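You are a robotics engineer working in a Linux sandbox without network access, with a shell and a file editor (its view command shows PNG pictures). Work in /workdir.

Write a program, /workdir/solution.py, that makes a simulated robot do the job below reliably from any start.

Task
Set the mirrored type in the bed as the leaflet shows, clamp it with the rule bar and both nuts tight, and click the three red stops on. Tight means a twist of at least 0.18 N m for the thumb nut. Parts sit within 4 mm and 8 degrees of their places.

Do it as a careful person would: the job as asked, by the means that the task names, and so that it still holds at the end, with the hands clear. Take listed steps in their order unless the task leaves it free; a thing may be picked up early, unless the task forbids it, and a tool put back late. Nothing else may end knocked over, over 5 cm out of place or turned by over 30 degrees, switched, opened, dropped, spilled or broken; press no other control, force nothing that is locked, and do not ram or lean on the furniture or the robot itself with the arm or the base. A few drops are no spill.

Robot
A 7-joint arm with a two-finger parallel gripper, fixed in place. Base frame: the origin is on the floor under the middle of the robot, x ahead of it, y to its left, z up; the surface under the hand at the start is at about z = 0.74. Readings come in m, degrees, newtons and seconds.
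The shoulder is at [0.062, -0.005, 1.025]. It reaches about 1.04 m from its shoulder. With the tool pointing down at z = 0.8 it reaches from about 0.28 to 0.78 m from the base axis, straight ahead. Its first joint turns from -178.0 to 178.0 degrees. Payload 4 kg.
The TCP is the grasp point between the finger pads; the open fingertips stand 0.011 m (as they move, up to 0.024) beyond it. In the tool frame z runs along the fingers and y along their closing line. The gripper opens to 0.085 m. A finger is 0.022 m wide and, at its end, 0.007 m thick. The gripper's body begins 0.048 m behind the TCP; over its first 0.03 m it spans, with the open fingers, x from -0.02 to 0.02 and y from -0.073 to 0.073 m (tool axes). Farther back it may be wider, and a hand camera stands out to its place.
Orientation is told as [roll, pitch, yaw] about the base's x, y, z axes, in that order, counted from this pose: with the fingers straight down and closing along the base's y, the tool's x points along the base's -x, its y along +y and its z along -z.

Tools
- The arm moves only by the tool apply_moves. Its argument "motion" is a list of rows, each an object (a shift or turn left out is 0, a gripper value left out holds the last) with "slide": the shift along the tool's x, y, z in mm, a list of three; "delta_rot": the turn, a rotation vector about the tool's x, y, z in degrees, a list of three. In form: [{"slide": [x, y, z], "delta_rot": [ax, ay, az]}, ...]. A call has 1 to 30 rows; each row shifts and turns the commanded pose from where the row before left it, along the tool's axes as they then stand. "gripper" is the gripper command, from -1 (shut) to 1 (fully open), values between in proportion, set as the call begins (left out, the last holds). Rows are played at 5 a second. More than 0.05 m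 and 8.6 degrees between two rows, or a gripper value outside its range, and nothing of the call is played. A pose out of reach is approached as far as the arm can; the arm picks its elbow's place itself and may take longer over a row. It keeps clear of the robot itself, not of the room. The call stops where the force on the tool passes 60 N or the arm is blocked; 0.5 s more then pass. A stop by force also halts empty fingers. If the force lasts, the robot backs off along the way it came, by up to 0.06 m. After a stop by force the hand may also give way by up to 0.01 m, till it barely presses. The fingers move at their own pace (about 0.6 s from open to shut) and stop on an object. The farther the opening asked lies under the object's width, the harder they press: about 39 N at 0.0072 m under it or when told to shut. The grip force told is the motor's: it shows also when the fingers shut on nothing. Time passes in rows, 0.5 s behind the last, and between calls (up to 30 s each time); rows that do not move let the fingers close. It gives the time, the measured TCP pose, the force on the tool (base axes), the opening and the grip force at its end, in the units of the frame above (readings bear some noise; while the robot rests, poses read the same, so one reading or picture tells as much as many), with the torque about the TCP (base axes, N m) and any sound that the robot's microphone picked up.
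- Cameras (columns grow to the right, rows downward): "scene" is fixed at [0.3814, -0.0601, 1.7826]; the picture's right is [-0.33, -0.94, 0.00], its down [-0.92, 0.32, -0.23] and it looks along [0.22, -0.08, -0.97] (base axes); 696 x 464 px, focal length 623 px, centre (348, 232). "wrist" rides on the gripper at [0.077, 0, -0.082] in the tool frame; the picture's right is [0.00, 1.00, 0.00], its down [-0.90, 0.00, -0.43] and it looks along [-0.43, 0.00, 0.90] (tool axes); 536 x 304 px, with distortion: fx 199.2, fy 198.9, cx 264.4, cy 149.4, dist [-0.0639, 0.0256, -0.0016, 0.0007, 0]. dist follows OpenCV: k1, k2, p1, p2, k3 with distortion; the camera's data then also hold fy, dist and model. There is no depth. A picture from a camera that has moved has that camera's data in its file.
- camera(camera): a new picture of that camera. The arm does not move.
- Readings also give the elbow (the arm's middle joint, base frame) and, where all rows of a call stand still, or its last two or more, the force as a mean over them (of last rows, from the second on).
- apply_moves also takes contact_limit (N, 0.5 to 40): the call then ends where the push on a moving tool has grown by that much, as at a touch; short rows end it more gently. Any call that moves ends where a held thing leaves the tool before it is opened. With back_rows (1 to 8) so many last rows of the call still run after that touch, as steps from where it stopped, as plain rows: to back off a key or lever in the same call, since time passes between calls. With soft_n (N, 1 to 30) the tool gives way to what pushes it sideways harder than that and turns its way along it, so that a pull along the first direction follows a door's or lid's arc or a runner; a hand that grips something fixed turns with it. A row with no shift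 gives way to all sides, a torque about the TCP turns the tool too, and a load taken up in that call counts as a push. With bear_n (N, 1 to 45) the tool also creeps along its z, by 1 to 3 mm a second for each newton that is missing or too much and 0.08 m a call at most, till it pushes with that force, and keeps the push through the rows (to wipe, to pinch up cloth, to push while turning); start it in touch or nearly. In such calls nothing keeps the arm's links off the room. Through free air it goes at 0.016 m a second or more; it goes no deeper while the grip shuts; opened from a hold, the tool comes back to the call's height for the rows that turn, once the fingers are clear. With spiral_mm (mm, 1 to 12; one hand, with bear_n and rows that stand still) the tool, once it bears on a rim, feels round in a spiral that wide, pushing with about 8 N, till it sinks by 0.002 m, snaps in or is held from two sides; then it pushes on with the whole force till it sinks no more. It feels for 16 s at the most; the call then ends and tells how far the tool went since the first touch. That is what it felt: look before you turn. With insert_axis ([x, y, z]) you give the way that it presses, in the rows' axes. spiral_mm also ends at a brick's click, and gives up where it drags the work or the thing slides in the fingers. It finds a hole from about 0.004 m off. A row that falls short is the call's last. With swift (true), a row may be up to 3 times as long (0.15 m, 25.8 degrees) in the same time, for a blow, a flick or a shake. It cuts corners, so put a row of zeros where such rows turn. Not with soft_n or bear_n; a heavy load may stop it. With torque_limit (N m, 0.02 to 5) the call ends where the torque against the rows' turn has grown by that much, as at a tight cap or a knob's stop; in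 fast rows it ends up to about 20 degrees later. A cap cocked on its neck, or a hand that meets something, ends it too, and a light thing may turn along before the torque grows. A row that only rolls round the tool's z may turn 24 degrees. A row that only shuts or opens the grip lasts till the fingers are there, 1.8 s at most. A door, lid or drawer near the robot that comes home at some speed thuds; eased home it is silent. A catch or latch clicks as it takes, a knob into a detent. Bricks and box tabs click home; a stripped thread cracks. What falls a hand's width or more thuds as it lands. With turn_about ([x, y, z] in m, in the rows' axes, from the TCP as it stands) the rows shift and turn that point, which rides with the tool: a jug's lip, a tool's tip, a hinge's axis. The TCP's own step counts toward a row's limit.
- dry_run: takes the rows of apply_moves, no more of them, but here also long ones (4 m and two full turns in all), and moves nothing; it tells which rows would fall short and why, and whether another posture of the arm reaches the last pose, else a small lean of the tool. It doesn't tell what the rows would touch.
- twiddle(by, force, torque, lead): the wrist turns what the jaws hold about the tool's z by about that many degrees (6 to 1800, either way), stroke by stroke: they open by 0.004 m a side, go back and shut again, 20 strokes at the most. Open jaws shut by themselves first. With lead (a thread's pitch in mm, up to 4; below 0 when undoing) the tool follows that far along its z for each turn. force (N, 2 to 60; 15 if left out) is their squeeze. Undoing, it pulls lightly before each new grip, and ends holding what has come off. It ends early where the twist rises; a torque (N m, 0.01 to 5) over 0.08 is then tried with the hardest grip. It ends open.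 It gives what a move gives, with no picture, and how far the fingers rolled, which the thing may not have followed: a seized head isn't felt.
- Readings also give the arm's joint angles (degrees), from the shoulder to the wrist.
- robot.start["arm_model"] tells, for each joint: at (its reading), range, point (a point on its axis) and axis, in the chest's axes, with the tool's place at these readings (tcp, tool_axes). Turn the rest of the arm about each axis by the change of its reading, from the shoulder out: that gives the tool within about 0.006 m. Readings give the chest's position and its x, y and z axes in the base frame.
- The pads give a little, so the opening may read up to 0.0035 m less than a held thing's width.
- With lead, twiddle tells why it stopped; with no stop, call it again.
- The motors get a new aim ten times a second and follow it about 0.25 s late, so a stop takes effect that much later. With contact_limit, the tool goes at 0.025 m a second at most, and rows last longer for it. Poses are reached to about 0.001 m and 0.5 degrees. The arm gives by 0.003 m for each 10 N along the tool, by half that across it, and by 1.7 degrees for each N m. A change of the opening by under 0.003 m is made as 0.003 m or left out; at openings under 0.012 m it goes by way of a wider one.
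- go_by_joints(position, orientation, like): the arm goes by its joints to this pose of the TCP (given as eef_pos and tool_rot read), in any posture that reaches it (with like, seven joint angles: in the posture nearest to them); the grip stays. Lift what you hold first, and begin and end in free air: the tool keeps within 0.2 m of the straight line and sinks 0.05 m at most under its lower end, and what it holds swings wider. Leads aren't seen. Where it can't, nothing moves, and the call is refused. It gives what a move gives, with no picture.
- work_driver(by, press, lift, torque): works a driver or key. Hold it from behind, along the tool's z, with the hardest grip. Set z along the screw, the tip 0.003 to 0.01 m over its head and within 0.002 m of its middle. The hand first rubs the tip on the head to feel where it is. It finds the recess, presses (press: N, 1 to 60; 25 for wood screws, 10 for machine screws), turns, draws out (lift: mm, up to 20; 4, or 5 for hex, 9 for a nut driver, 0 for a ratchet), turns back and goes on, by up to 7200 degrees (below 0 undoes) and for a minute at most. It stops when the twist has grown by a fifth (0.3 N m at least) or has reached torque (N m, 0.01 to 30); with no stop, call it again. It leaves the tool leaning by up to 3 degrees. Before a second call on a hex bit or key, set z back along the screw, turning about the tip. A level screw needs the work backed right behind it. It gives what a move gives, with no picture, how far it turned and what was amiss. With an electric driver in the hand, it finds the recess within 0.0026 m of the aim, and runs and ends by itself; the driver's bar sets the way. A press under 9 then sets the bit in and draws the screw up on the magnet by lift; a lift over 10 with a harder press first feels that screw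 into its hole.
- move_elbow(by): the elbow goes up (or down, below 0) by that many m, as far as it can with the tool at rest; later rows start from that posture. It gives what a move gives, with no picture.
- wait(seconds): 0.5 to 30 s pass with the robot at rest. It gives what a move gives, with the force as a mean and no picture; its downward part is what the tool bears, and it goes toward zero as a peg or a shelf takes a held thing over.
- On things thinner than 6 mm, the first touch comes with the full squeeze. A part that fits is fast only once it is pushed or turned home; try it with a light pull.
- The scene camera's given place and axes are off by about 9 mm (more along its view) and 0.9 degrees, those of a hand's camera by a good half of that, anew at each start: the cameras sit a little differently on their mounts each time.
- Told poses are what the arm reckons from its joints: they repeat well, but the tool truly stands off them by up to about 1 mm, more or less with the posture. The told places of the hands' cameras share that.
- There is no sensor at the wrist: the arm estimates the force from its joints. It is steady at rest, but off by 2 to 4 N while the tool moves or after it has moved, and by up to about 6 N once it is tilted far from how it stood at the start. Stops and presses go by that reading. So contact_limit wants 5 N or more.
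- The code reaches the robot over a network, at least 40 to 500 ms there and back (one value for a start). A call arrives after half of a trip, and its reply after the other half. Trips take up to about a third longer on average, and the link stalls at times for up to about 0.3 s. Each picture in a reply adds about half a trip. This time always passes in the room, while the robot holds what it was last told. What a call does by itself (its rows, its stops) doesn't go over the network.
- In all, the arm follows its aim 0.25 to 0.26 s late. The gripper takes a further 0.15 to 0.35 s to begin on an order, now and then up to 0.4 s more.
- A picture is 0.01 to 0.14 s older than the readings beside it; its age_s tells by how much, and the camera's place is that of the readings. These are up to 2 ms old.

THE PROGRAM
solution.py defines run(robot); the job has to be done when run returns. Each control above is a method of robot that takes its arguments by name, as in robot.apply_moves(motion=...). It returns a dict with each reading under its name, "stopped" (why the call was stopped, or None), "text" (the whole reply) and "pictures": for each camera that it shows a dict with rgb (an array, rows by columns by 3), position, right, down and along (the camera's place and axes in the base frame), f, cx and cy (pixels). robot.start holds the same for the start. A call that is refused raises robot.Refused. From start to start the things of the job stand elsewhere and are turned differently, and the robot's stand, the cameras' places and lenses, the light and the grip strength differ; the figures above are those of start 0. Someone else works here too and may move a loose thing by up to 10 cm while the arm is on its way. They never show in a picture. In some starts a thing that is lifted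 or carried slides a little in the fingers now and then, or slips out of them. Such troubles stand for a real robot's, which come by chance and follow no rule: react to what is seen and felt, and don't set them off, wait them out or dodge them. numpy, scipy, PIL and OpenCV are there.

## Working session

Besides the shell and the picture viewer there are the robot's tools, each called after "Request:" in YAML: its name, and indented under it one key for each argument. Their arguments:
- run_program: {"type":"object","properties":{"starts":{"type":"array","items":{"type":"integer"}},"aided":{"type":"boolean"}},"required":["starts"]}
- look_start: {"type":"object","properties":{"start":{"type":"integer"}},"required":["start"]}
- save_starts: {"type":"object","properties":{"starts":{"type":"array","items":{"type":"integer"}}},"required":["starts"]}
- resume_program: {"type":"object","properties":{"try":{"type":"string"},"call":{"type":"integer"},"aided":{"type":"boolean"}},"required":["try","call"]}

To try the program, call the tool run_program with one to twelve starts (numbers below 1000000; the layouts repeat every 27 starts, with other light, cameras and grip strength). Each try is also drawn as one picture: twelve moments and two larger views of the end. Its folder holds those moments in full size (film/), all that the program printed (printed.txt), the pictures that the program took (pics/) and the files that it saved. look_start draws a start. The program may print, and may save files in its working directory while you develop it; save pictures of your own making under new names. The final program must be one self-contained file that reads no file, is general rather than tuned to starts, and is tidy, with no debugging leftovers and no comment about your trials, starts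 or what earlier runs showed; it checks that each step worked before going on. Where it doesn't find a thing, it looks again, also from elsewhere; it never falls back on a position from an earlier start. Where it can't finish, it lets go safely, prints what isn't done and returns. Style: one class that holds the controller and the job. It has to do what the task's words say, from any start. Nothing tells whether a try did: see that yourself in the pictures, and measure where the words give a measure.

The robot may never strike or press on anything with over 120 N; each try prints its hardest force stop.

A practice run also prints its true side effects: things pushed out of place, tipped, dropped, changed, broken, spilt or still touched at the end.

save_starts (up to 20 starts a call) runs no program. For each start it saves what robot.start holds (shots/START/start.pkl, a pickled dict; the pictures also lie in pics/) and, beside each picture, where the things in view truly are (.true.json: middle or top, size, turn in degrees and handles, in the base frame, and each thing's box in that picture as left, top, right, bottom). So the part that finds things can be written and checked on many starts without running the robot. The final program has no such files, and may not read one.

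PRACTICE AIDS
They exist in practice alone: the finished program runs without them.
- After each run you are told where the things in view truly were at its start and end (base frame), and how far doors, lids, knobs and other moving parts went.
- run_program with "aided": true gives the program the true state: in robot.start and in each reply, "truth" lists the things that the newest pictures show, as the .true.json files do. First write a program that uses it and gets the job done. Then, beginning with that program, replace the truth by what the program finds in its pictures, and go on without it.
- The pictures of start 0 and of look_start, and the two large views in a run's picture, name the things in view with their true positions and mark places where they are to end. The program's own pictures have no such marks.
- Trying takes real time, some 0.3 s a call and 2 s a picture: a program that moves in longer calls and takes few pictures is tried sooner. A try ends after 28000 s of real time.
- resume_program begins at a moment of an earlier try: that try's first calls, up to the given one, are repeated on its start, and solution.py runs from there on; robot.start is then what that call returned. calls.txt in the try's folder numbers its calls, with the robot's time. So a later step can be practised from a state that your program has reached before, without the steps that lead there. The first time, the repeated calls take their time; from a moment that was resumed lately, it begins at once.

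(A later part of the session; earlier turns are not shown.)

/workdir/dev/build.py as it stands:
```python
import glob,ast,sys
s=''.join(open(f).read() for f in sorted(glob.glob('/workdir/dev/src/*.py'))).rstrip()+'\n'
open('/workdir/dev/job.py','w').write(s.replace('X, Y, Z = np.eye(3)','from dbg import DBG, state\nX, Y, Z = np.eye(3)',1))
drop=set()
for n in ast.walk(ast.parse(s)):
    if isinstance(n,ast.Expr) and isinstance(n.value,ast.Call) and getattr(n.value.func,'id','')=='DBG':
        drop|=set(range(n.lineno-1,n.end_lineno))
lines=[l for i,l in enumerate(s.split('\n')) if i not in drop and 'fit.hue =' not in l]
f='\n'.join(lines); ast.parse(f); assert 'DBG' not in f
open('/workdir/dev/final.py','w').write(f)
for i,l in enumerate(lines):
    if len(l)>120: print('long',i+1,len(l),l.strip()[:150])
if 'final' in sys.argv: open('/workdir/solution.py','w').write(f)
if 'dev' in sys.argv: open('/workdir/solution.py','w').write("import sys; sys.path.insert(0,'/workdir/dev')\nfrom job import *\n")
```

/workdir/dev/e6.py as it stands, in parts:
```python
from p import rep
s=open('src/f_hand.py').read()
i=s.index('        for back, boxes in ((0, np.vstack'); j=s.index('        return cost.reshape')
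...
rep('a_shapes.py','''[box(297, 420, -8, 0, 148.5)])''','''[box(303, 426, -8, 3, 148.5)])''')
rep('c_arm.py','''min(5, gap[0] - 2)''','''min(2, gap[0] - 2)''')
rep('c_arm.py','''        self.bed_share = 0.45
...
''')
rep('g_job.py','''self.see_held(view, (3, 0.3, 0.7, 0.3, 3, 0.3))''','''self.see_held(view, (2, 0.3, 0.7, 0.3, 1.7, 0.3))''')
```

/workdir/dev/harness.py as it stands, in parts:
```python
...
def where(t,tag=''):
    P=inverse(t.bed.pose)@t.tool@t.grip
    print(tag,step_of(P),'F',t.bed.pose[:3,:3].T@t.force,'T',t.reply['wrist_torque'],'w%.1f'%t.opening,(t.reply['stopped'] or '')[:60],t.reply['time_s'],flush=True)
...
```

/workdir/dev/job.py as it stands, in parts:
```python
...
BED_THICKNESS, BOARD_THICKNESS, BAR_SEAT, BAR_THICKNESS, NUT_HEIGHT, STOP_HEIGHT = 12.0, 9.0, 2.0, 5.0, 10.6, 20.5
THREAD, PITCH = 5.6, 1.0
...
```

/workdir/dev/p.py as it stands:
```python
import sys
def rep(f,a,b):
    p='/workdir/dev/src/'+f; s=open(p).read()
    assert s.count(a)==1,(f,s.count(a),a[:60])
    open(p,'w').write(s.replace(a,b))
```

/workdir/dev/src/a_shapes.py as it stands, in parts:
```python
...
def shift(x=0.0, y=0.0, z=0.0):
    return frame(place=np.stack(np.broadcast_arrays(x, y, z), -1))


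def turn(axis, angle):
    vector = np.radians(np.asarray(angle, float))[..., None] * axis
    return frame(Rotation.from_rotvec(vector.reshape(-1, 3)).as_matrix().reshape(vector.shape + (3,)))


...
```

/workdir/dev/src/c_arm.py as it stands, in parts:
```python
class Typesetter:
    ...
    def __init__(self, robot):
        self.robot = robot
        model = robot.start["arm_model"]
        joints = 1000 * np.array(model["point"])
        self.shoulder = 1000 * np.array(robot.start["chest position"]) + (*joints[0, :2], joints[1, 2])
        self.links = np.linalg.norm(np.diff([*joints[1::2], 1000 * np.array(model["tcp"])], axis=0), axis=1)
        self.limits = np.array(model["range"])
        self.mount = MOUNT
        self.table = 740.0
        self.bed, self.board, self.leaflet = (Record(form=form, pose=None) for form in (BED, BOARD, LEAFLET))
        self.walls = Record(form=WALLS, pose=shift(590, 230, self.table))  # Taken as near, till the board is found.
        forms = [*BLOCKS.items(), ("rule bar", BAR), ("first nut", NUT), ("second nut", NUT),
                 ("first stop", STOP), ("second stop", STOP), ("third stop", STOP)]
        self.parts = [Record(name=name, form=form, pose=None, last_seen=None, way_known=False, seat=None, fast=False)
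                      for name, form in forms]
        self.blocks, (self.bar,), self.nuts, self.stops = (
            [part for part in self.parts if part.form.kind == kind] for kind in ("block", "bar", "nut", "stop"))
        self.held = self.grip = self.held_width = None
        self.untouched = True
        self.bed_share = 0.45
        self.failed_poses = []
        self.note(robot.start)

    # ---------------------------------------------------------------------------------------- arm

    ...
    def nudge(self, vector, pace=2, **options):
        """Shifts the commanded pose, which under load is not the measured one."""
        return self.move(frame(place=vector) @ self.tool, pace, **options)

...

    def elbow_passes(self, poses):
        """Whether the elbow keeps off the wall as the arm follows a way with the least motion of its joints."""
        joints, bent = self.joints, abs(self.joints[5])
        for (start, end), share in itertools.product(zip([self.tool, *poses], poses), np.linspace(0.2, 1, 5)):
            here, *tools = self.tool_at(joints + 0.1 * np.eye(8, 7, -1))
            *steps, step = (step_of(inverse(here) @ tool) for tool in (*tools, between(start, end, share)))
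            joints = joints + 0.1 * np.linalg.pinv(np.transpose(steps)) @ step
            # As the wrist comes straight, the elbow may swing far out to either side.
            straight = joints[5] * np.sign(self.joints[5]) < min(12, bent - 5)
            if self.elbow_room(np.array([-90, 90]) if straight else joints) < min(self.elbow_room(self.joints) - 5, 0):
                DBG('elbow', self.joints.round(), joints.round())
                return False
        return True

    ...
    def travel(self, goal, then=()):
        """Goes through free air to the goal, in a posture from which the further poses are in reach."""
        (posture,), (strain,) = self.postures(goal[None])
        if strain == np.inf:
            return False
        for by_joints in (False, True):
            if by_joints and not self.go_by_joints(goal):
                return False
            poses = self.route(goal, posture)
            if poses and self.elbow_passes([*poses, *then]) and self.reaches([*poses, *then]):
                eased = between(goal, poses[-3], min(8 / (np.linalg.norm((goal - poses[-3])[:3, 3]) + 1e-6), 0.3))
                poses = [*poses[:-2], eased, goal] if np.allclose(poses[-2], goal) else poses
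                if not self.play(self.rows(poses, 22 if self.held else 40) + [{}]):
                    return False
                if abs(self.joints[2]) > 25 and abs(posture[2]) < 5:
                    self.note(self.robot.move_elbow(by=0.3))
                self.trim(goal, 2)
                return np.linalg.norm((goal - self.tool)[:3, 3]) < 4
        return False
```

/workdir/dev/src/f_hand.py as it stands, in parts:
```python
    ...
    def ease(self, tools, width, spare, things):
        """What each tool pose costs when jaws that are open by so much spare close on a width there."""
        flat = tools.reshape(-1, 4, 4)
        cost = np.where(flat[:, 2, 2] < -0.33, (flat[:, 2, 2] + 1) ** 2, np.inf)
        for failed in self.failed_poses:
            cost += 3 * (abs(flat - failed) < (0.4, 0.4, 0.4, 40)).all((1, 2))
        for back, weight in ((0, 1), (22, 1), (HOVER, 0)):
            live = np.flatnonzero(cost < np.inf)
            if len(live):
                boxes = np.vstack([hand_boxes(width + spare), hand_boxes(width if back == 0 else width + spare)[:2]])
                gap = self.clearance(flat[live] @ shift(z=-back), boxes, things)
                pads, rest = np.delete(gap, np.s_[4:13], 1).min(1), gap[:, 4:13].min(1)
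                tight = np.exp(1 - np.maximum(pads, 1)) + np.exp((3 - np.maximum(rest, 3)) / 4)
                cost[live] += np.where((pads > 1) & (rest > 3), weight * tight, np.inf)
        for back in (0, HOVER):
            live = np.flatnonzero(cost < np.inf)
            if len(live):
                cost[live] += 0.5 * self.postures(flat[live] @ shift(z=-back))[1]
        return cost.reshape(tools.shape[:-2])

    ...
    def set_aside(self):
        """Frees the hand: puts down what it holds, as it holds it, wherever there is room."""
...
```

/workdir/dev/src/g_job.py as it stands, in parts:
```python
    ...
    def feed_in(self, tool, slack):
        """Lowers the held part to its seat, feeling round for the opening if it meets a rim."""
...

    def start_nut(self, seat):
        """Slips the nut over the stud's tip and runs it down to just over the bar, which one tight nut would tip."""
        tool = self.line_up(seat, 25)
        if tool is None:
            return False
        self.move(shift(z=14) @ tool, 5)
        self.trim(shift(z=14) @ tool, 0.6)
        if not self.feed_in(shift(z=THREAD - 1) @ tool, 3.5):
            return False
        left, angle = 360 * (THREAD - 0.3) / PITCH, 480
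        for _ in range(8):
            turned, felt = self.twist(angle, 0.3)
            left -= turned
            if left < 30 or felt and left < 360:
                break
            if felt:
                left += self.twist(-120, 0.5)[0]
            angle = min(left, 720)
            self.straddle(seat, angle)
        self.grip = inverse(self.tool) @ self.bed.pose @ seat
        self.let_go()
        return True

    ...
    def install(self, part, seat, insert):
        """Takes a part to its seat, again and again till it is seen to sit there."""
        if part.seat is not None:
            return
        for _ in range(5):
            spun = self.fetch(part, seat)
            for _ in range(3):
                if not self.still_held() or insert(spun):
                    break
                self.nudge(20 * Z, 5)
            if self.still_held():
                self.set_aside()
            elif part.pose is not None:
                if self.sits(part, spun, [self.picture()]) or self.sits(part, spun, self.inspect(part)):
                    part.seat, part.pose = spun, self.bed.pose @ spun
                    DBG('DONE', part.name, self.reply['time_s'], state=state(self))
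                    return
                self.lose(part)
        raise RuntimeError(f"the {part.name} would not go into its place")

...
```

Request:
resume_program:
  try: "025_start194"
  call: 672

```text
start 194: the program ran to its end; ended at 1766 s after 4 calls; force stops 0; side effects: none; picture: runs/030_start194/film.png
truly, at the start (base frame, m): type bed middle [0.581, 0.186, 0.764], turned 161.0 degrees; letter n block middle [0.567, 0.522, 0.752], turned -119.0 degrees; letter i block middle [0.67, 0.519, 0.752], turned -62.0 degrees; letter g block middle [0.647, 0.023, 0.761], turned -70.0 degrees; letter h block middle [0.699, 0.344, 0.761], turned 30.0 degrees; letter t block middle [0.631, 0.38, 0.761], turned 145.0 degrees; star block middle [0.791, 0.334, 0.757], turned -72.0 degrees; letter o block middle [0.498, 0.341, 0.758], turned 126.0 degrees; letter w block middle [0.693, 0.42, 0.761], turned 168.0 degrees; letter l block middle [0.564, 0.454, 0.761], turned -3.0 degrees; moon block middle [0.509, 0.396, 0.761], turned -125.0 degrees; brass rule bar middle [0.751, 0.175, 0.766], turned -90.0 degrees; thumb nut middle [0.516, 0.014, 0.754], turned -5.0 degrees; thumb nut middle [0.598, -0.118, 0.754], turned 86.0 degrees; lay stop middle [0.703, -0.054, 0.756], turned 140.0 degrees; lay stop middle [0.488, -0.088, 0.747], turned -175.0 degrees
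truly, at the end (base frame, m): type bed middle [0.581, 0.186, 0.764], turned 161.0 degrees; letter n block middle [0.528, 0.166, 0.768], turned 161.0 degrees; letter i block middle [0.546, 0.16, 0.768], turned 161.0 degrees; letter g block middle [0.564, 0.154, 0.768], turned 161.0 degrees; letter h block middle [0.587, 0.146, 0.768], turned 162.0 degrees; letter t block middle [0.61, 0.138, 0.769], turned 161.0 degrees; star block middle [0.547, 0.236, 0.768], turned 161.0 degrees; letter o block middle [0.567, 0.229, 0.768], turned -19.0 degrees; letter w block middle [0.596, 0.219, 0.768], turned 161.0 degrees; letter l block middle [0.621, 0.21, 0.769], turned 161.0 degrees; moon block middle [0.637, 0.205, 0.769], turned 161.0 degrees; brass rule bar middle [0.58, 0.186, 0.771], turned -19.0 degrees; thumb nut middle [0.494, 0.216, 0.773], turned 76.0 degrees; thumb nut middle [0.668, 0.156, 0.773], turned -58.0 degrees; lay stop middle [0.703, -0.053, 0.756], turned 92.0 degrees; lay stop middle [0.636, 0.109, 0.772], turned -120.0 degrees
[   9.5   35.6   25.9  102.3  -57.    23.9 -120.2] [[ -0.86  -0.05   0.5  667.5 ]
 [ -0.04   1.     0.02 -54.9 ]
 [ -0.5   -0.    -0.86 880.9 ]
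 [  0.     0.     0.     1.  ]] [0.305, 0.0351, 1.3651] [642.86 175.27 748.21]
[[  1.     0.02   0.03 702.71]
 [  0.02  -1.     0.   -53.63]
 [  0.03   0.    -1.   775.99]
 [  0.     0.     0.     1.  ]] (array([[-4.83, 59.45,  0.  , 59.7 , -0.17, 59.37,  5.89]]), array([0.02]))
True [-5.5 56.1 -1.  58.2  0.4 64.3  5.8]
[[  1.     0.02   0.03 702.71]
 [  0.02  -1.     0.   -53.63]
 [  0.03   0.    -1.   775.99]
 [  0.     0.     0.     1.  ]] (array([[-4.83, 59.45,  0.  , 59.7 , -0.17, 59.37,  5.89]]), array([0.02]))
True [-5.5 56.1 -1.  58.2  0.4 64.3  5.7]
```

```bash
cd /workdir/dev; cat > ed.py <<'E'
from p import rep
rep('c_arm.py','''    def elbow_passes(self, poses):
''','''    def elbow_passes(self, poses, far):
''')
rep('c_arm.py','''            # As the wrist comes straight, the elbow may swing far out to either side.
            straight = joints[5] * np.sign(self.joints[5]) < min(12, bent - 5)
''','''            # Where the wrist comes straight on a far way, the elbow may swing right out to either side.
            straight = far and joints[5] * np.sign(self.joints[5]) < min(8, bent - 5)
''')
rep('c_arm.py','self.elbow_passes([*poses, *then]) and','self.elbow_passes(poses, not by_joints) and')
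rep('f_hand.py','''        for failed in self.failed_poses:
            cost += 3 * (abs(flat - failed) < (0.4, 0.4, 0.4, 40)).all((1, 2))
''','''        failures = sum((abs(flat - failed) < (0.4, 0.4, 0.4, 40)).all((1, 2)) for failed in self.failed_poses)
        cost += np.where(failures < 3, 3 * failures, np.inf)
''')
rep('g_job.py','''            return
        for _ in range(5):
''','''            return
        self.failed_poses = []
        for _ in range(5):
''')
rep('g_job.py','''        if not self.feed_in(shift(z=THREAD - 1) @ tool, 3.5):
            return False
''','''        if not self.feed_in(shift(z=THREAD - 3) @ tool, 5.5):
            return False
        if self.tool[2, 3] - tool[2, 3] < THREAD - 2.7:
            self.nudge(25 * Z, 4)
            return self.turn_over()
''')
rep('g_job.py','''    def start_nut(self, seat):
''','''    def turn_over(self):
        """Lays down a nut that slid past the thread: it is the wrong way up, and will be fetched as such."""
        nut = self.held
        self.set_aside()
        if nut.pose is not None:
            nut.pose = nut.pose @ shift(z=NUT_HEIGHT) @ turn(X, 180)
        return False

    def start_nut(self, seat):
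''')
E
python ed.py; python build.py; awk '$2>690 && $2<900{printf "%s%s", ($4=="camera"?" ["$1"@"int($2)"]":""), ($4=="apply_moves"?"m":($4=="dry_run"?"d":($4=="camera"?"":$4)))}' ../runs/025_start191/calls.txt; echo; sed -n '/DONE moon/,/DONE rule/p' ../runs/026_start191/dbg.txt | grep -v '^sits [A-Zsm]' | sed 's/np.float[0-9]*//g; s/array//' | cut -c1-140
```

```text
mmove_elbow [470@692]mdmm [475@704]mmmmmdmm [484@720]mmmmmmdmmmove_elbow [495@737]mmmmmdmmove_elbow [504@748]dm [507@752]dmmove_elbow [511@758]mdm [515@766]mmmmmdm [523@778]mmmmmmmmdm [534@807]mmmmmmmmmdm [546@837]mmmmmmmmdm [557@862]mmmmmmdm [566@872]mmmmmdm [574@883]mmmmmm
DONE moon 658.9
bed [ 0.33  0.37 -0.17  0.04 -0.08  0.02] 0.81 564
regrasp rule bar ((4.0), 5, (18.0), ([568., 349., 749.]), (0.0))
hover rule bar [ 2.35 -0.05  0.51 -0.19  0.12 -0.1 ] 0 bar [805.7 205.9 748.9] y87 t0 p7.8 s0.80 m0.82 n180
closed [-0.21  0.39  0.19  0.19 -0.15  0.16] 5.3 5
held [-0.33 -0.1   0.99  0.08 -1.91 -0.45] bar [569.4 349.8 787.9] y119 t2 p6.6 s0.79 m0.72 n133
put 0.2 [ 0.7  0.8 -1.9]
hover rule bar [ 0.33 -0.15  0.55  0.42  0.3  -0.09] 0 bar [567.8 349.8 757.8] y120 t1 p8.8 s0.89 m0.89 n170
closed [ 0.44  0.3   0.81 -0.   -0.3  -0.1 ] 5.3 5
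held [-0.02  0.1  -3.37 -0.01 -0.2  -0.42] bar [602.  124.3 794.7] y-91 t0 p6.5 s0.77 m0.79 n138
bed [-0.35 -0.04  0.06 -0.    0.    0.04] 0.78 113
lowered 0.0 [-0.19  0.06 -0.02  0.06  0.05 -0.02] [-1.   0.4 -0.3]
held [ 0.25 -0.06  0.12  0.    0.02 -0.01] bar [602.9 123.5 771.6] y-90 t0 p5.7 s0.70 m0.67 n140
sits rule bar [ 0.06 -0.43 -0.3   0.39  0.08  0.01] bar [602.4 123.7 771.2] y-90 t0 p7.2 s0.80 m0.85 n156
DONE rule bar 737.3
```

```bash
cd /workdir; wc -l dev/src/*.py; ls runs | tail -20
```

```text
  336 dev/src/a_shapes.py
   68 dev/src/b_vision.py
  225 dev/src/c_arm.py
  128 dev/src/d_see.py
  290 dev/src/e_find.py
  299 dev/src/f_hand.py
  307 dev/src/g_job.py
 1653 total
024_start133
025_start189
025_start190
025_start191
025_start192
025_start193
025_start194
025_start195
025_start196
025_start197
025_start198
025_start199
025_start200
026_start191
026_start194
026_start195
027_start195
028_start195
029_start195
030_start194
```

```bash
cd /workdir/dev; cat src/g_job.py
```

```text
    # ---------------------------------------------------------------------------------------- job

    def seated(self):
        return [part for part in self.parts if part.seat is not None]

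    def move_bed(self, pose):
        self.bed.pose = pose
        for part in self.seated():
            part.pose = pose @ part.seat

    def find_bed(self):
        """Finds the bed anew, with all that sits in it, after it has been moved."""
        middle = self.bed.pose[:3, 3]
        views = self.look_round(middle, 300, 20)
        tilts, yaws = grid((-6, -3, 0, 3, 6), bearing(self.bed.pose[:3, 0]) + np.arange(-60, 61, 2))
        moved = Record(form=BED)
        DBG('find bed', views=views, state=state(self))
        if not views or not self.locate(moved, turn(Y, tilts) @ turn(Z, yaws), views, middle, (130, 130)):
            raise RuntimeError("the bed was lost from sight")
        self.move_bed(moved.pose)
        self.move_bed(self.fit(BED, moved.pose, views, (2, 2, 2, 2, 2, 1), screens=self.seated()).pose)
        if np.linalg.norm(self.bed.pose[:3, 3] - middle) < 2:
            self.bed_share *= 0.7

    def sight_bed(self, views, give, screens=()):
        """The bed's pose by the views, as it creeps under the work; None, and a new search, if it isn't there."""
        bed = self.fit(BED, self.bed.pose, views, give, screens=[*self.seated(), *screens])
        DBG('bed', step_of(inverse(self.bed.pose) @ bed.pose), round(bed.share, 2), bed.count)
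        return bed.pose if bed.share > self.bed_share else self.find_bed()

    def line_up(self, seat, height):
        """Brings the held part over its seat and looks at both; gives the tool's pose for that seat."""
        tool = self.bed.pose @ seat @ inverse(self.grip)
        if not self.travel(shift(z=height) @ tool, [tool]) or not self.still_held():
            return None
        view = self.picture()
        if not self.see_held(view, (2, 0.3, 0.7, 0.3, 1.7, 0.3)):
            return None
        load = Record(form=self.held.form, pose=view.tool @ self.grip)
        bed = self.sight_bed([view], (0.7, 0.7, 0.2, 0.03, 0.03, 0.2), [load])
        if bed is None:
            return None
        self.move_bed(between(self.bed.pose, bed, 0.4))
        tool = bed @ seat @ inverse(self.grip)
        room = self.clearance(tool[None], hand_boxes(self.held_width), self.things()).min()
        return tool if room > -0.3 and lean(-tool[:3, 2]) < 8 else None

    def feed_in(self, tool, slack):
        """Lowers the held part to its seat, feeling round for the opening if it meets a rim."""
        above = self.lower(tool[2, 3])
        DBG('lowered', round(above, 1), step_of(inverse(tool) @ self.tool), self.force)
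        if above > slack and self.still_held():
            self.play([{}] * 3, bear_n=9, spiral_mm=3)
            DBG('spiral', step_of(inverse(tool) @ self.tool), self.reply['stopped'])
            self.move(frame(tool[:3, :3], self.tool[:3, 3]), 1)
            if self.still_held() and slack < self.tool[2, 3] - tool[2, 3] < above - 1.5:
                self.lower(tool[2, 3])
        return self.still_held() and self.tool[2, 3] - tool[2, 3] < slack

    def insert_block(self, seat):
        """Comes down beside the block's place, goes over to the neighbour, sinks in, and closes up the row."""
        tool = self.line_up(seat, 27)
        if tool is None:
            return False
        ahead = self.bed.pose[:3, 0]
        first = seat[0, 3] + self.held.form.width / 2 > POCKET[0] / 2 - 1
        beside = frame(place=7 * Z - 3 * ahead) @ tool
        self.move(shift(z=20) @ beside)
        self.move(beside, 5, contact_limit=9)
        self.trim(beside, 0.6)
        self.nudge((1 if first else 3) * ahead)
        if not self.feed_in(tool, 1.8):
            return False
        self.nudge(1.2 * Z + (max(ahead @ (tool - self.tool)[:3, 3], 0) + 1.8) * ahead, 1)
        DBG('closed up', step_of(inverse(self.bed.pose @ seat) @ self.tool @ self.grip), self.force)
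        self.nudge(-1.2 * ahead)
        self.let_go()
        return True

    def insert_bar(self, seat):
        tool = self.line_up(seat, 28)
        if tool is None:
            return False
        self.move(shift(z=19) @ tool, 5)
        self.trim(shift(z=19) @ tool, 0.5)
        if not self.feed_in(tool, 2):
            return False
        self.see_held(self.picture(), (1, 0.3, 0.7, 0.3, 3, 0.3))
        if lean((self.tool @ self.grip)[:3, 2]) > 2:
            return False
        self.let_go()
        return True

    def twist(self, angle, torque):
        """Turns the nut between the jaws; gives how far the fingers went and the twist that stopped them."""
        self.note(self.robot.twiddle(by=float(angle), force=15, lead=float(np.copysign(PITCH, angle)), torque=torque))
        DBG('twiddle', angle, torque, step_of(inverse(self.bed.pose) @ self.tool)[:3], self.reply.get('fingers rolled'), self.reply['stopped'], self.reply.get('heard'))
        why = self.reply["stopped"] or ""
        slip = re.search(r"about ([\d.]+) N m", why)
        return abs(self.reply.get("fingers rolled", 0)), float(slip[1]) if slip else torque * ("twist" in why)

    def straddle(self, seat, angle):
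        """Brings the open jaws down round a nut on its stud, with room left to follow it through an angle."""
        nut = self.bed.pose @ seat
        height = fingertip(25) + 2 + PITCH * angle / 360
        if self.opening < 31:
            self.set_opening(37)
        heading = bearing((inverse(nut) @ self.tool)[:3, 0]) + 180
        self.move(nut @ shift(z=height) @ turn(Z, heading) @ DOWN, 4, contact_limit=9)
        return (inverse(nut) @ self.tool)[2, 3] < height + 3

    def turn_over(self):
        """Lays down a nut that slid past the thread: it is the wrong way up, and will be fetched as such."""
        nut = self.held
        self.set_aside()
        if nut.pose is not None:
            nut.pose = nut.pose @ shift(z=NUT_HEIGHT) @ turn(X, 180)
        return False

    def start_nut(self, seat):
        """Slips the nut over the stud's tip and runs it down to just over the bar, which one tight nut would tip."""
        tool = self.line_up(seat, 25)
        if tool is None:
            return False
        self.move(shift(z=14) @ tool, 5)
        self.trim(shift(z=14) @ tool, 0.6)
        if not self.feed_in(shift(z=THREAD - 3) @ tool, 5.5):
            return False
        if self.tool[2, 3] - tool[2, 3] < THREAD - 2.7:
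            self.nudge(25 * Z, 4)
            return self.turn_over()
        left, angle = 360 * (THREAD - 0.3) / PITCH, 480
        for _ in range(8):
            turned, felt = self.twist(angle, 0.3)
            left -= turned
            if left < 30 or felt and left < 360:
                break
            if felt:
                left += self.twist(-120, 0.5)[0]
            angle = min(left, 720)
            self.straddle(seat, angle)
        self.grip = inverse(self.tool) @ self.bed.pose @ seat
        self.let_go()
        return True

    def tighten(self, nut, torques):
        """Tries the torques on a nut till it holds one of them; gives the twist that it held."""
        tools = nut.pose @ turn(Z, np.arange(0, 360, 30)) @ shift(z=fingertip(25) + 3) @ DOWN
        joints, strains = self.postures(tools)
        tool = tools[(strains + abs(joints[:, 6]) / 100).argmin()]
        self.set_opening(39)
        if not self.travel(shift(z=30) @ tool, [tool]):
            return 0
        bed = self.sight_bed([self.picture()], (2, 2, 0.2, 0.03, 0.03, 1))
        if bed is None:
            return 0
        self.move_bed(bed)
        felt = 0
        for torque in torques:
            if not felt and self.straddle(nut.seat, 360):
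                felt = self.twist(480 if torque <= SNUG else 240, torque)[1]
        self.nudge(30 * Z, 8)
        return felt

    def rocking(self, point):
        """How the bed, where it overhangs the board, tips down to the table when it is pressed at a point."""
        outline = carried(self.bed.pose, BED_RIM.edges[:, AT])
        load = (2 * point + self.bed.pose[:3, 3]) / 3 * (1, 1, 0) + self.board.pose[2, 3] * Z
        levers = np.c_[(outline - load)[:, :2], np.ones(len(outline))]
        rest = linprog(Z, -levers, BOARD_THICKNESS * ~over(self.board, outline), bounds=(None, None))
        along_x, along_y, rise = rest.x if rest.success else np.zeros(3)
        return pose_of(np.r_[load + rise * Z, np.degrees([along_y, -along_x, 0])]) @ frame(place=-load)

    def press(self, tool, force):
        """Pushes on from a pose, following the bed as it tips, till something clicks or the force is reached."""
        tipped = self.rocking(tool[:3, 3]) @ tool
        drop, aim, clicked = max((tool - tipped)[2, 3], 1), self.tool, False
        for pushed in range(round((tool - aim)[2, 3]) + 2, 36, 2):
            share = np.clip(((tool - self.tool)[2, 3] + 1) / drop, 0, 1)
            touch = between(tool, tipped, share)
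            goal = touch @ shift(z=pushed - share * drop)
            self.move(self.tool @ inverse(aim) @ goal, 2)
            aim, clicked = goal, any(sound in str(self.reply.get("heard")) for sound in ("snap", "click"))
            DBG('press', self.reply.get('heard'), pushed, self.force, step_of(inverse(self.bed.pose) @ self.tool)[:3], round(self.opening, 1), round(drop, 1), round(lean(-self.tool[:3, 2]), 1))
            if clicked or self.force[2] > force:
                break
        self.play(self.rows(self.tool @ inverse(aim) @ np.array([touch, tool]), 3) + [{}])
        return clicked

    def click_stop(self, seat):
        """Pushes the stop onto its pin; where it jams in the jaws, the fingertips press it home."""
        tool = self.line_up(seat, 25)
        if tool is None:
            return False
        self.move(shift(z=12) @ tool, 5)
        self.trim(shift(z=12) @ tool, 0.6)
        if not self.feed_in(tool, 3.5):
            return False
        stop = self.held
        stop.fast = self.press(frame(self.tool[:3, :3], (*self.tool[:2, 3], tool[2, 3] + 1)), 22)
        self.let_go()
        for force in (32, 45):
            if not stop.fast and self.sits(stop, seat @ shift(z=1), [self.picture()]):
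                top = self.bed.pose @ seat @ shift(z=STOP_HEIGHT + 1 + fingertip(0))
                tool = frame(place=top[:3, 3]) @ turn(Z, bearing(self.tool[:3, 0]) + 180) @ DOWN
                self.set_opening(0)
                self.move(shift(z=3) @ tool, 5, contact_limit=9)
                stop.fast = self.press(tool, force)
                self.nudge(15 * Z, 8)
                self.set_opening(30)
        return True

    def sits(self, part, seat, views):
        """Whether the views show a part in its seat."""
        pose = self.bed.pose @ seat
        others = [other for other in self.seated() if other is not part]
        fit = self.fit(part.form, pose, views, (1.5, 1.5, 1, 3, 3, 3), screens=others)
        miss = step_of(inverse(pose) @ fit.pose)
        DBG('sits', part.name, miss, fit=fit, views=views[:1] if len(views) == 1 else [], seat=pose)
        return fit.share > 0.3 and np.hypot(*miss[:2]) < 3 and abs(miss[2]) < 2.5 and np.linalg.norm(miss[3:]) < 6.5

    def install(self, part, seat, insert):
        """Takes a part to its seat, again and again till it is seen to sit there."""
        if part.seat is not None:
            return
        self.failed_poses = []
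        for _ in range(5):
            spun = self.fetch(part, seat)
            for _ in range(3):
                if not self.still_held() or insert(spun):
                    break
                self.nudge(20 * Z, 5)
            if self.still_held():
                self.set_aside()
            elif part.pose is not None:
                if self.sits(part, spun, [self.picture()]) or self.sits(part, spun, self.inspect(part)):
                    part.seat, part.pose = spun, self.bed.pose @ spun
                    DBG('DONE', part.name, self.reply['time_s'], state=state(self))
                    return
                self.lose(part)
        raise RuntimeError(f"the {part.name} would not go into its place")

    def all_sit(self):
        """Looks the forme over from three sides; a part that is not in its seat counts as loose again."""
        views = self.look_round(self.bed.pose[:3, 3], 190, 15)
        bed = self.sight_bed(views, (2, 2, 0.5, 0.2, 0.2, 1))
        if bed is not None:
            self.move_bed(bed)
        amiss = [part for part in self.seated()
                 if not self.sits(part, part.seat, views) and not self.sits(part, part.seat, self.inspect(part))]
        for part in amiss:
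            self.lose(part)
        return not amiss

    def survey(self):
        views = self.overview()
        self.calibrate()
        sweep = self.sweep()
        self.find_surroundings(views + sweep)
        DBG('sweep', views=sweep, state=state(self))
        self.take_stock(sweep, self.board.pose[:3, 3] + (45, 0, 0), (300, 520))
        DBG('survey', self.reply['time_s'], state=state(self))

    def set_type(self):
        for y, names in ROWS.items():
            edge = POCKET[0] / 2
            for name in names:
                block, = [block for block in self.blocks if block.form is BLOCKS[name]]
                self.install(block, shift(edge - block.form.width / 2, y, -POCKET_DEPTH), self.insert_block)
                edge -= block.form.width + 0.1

    def clamp(self):
        """Lays the bar on and tightens the nuts in turn, lightly first, till both hold well over the twist asked."""
        self.install(self.bar, shift(z=BAR_SEAT), self.insert_bar)
        for nut, stud in zip(self.nuts, STUDS):
            self.install(nut, shift(*stud, BAR_SEAT + BAR_THICKNESS), self.start_nut)
        for _ in range(2):
            for torques in ([SNUG] * 3, (FIRM, TIGHT), (FIRM, TIGHT, TIGHT)):
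                for nut in self.nuts:
                    nut.fast = self.tighten(nut, torques) >= TIGHT
            if all(nut.fast for nut in self.nuts):
                break
        DBG('DONE', 'tight', self.reply['time_s'], state=state(self))

    def click_stops(self):
        for stop, pin in zip(self.stops, PINS):
            self.install(stop, shift(*pin), self.click_stop)

    def work(self):
        try:
            self.survey()
            for step in (self.set_type, self.clamp, self.click_stops):
                step()
                if not self.all_sit():
                    step()
        except (RuntimeError, self.robot.Refused) as trouble:
            print(f"Stopped: {trouble}.")
            if self.still_held():
                self.set_aside()
        self.move(self.raised(self.tool, 100), 30)
        undone = [f"{part.name} not in place" for part in self.loose()]
        undone += [f"{part.name} not fast" for part in self.nuts + self.stops if not part.fast]
        print("Not done: " + ", ".join(undone) if undone else "The type is set and clamped, and the stops are on.")


def run(robot):
    Typesetter(robot).work()
```

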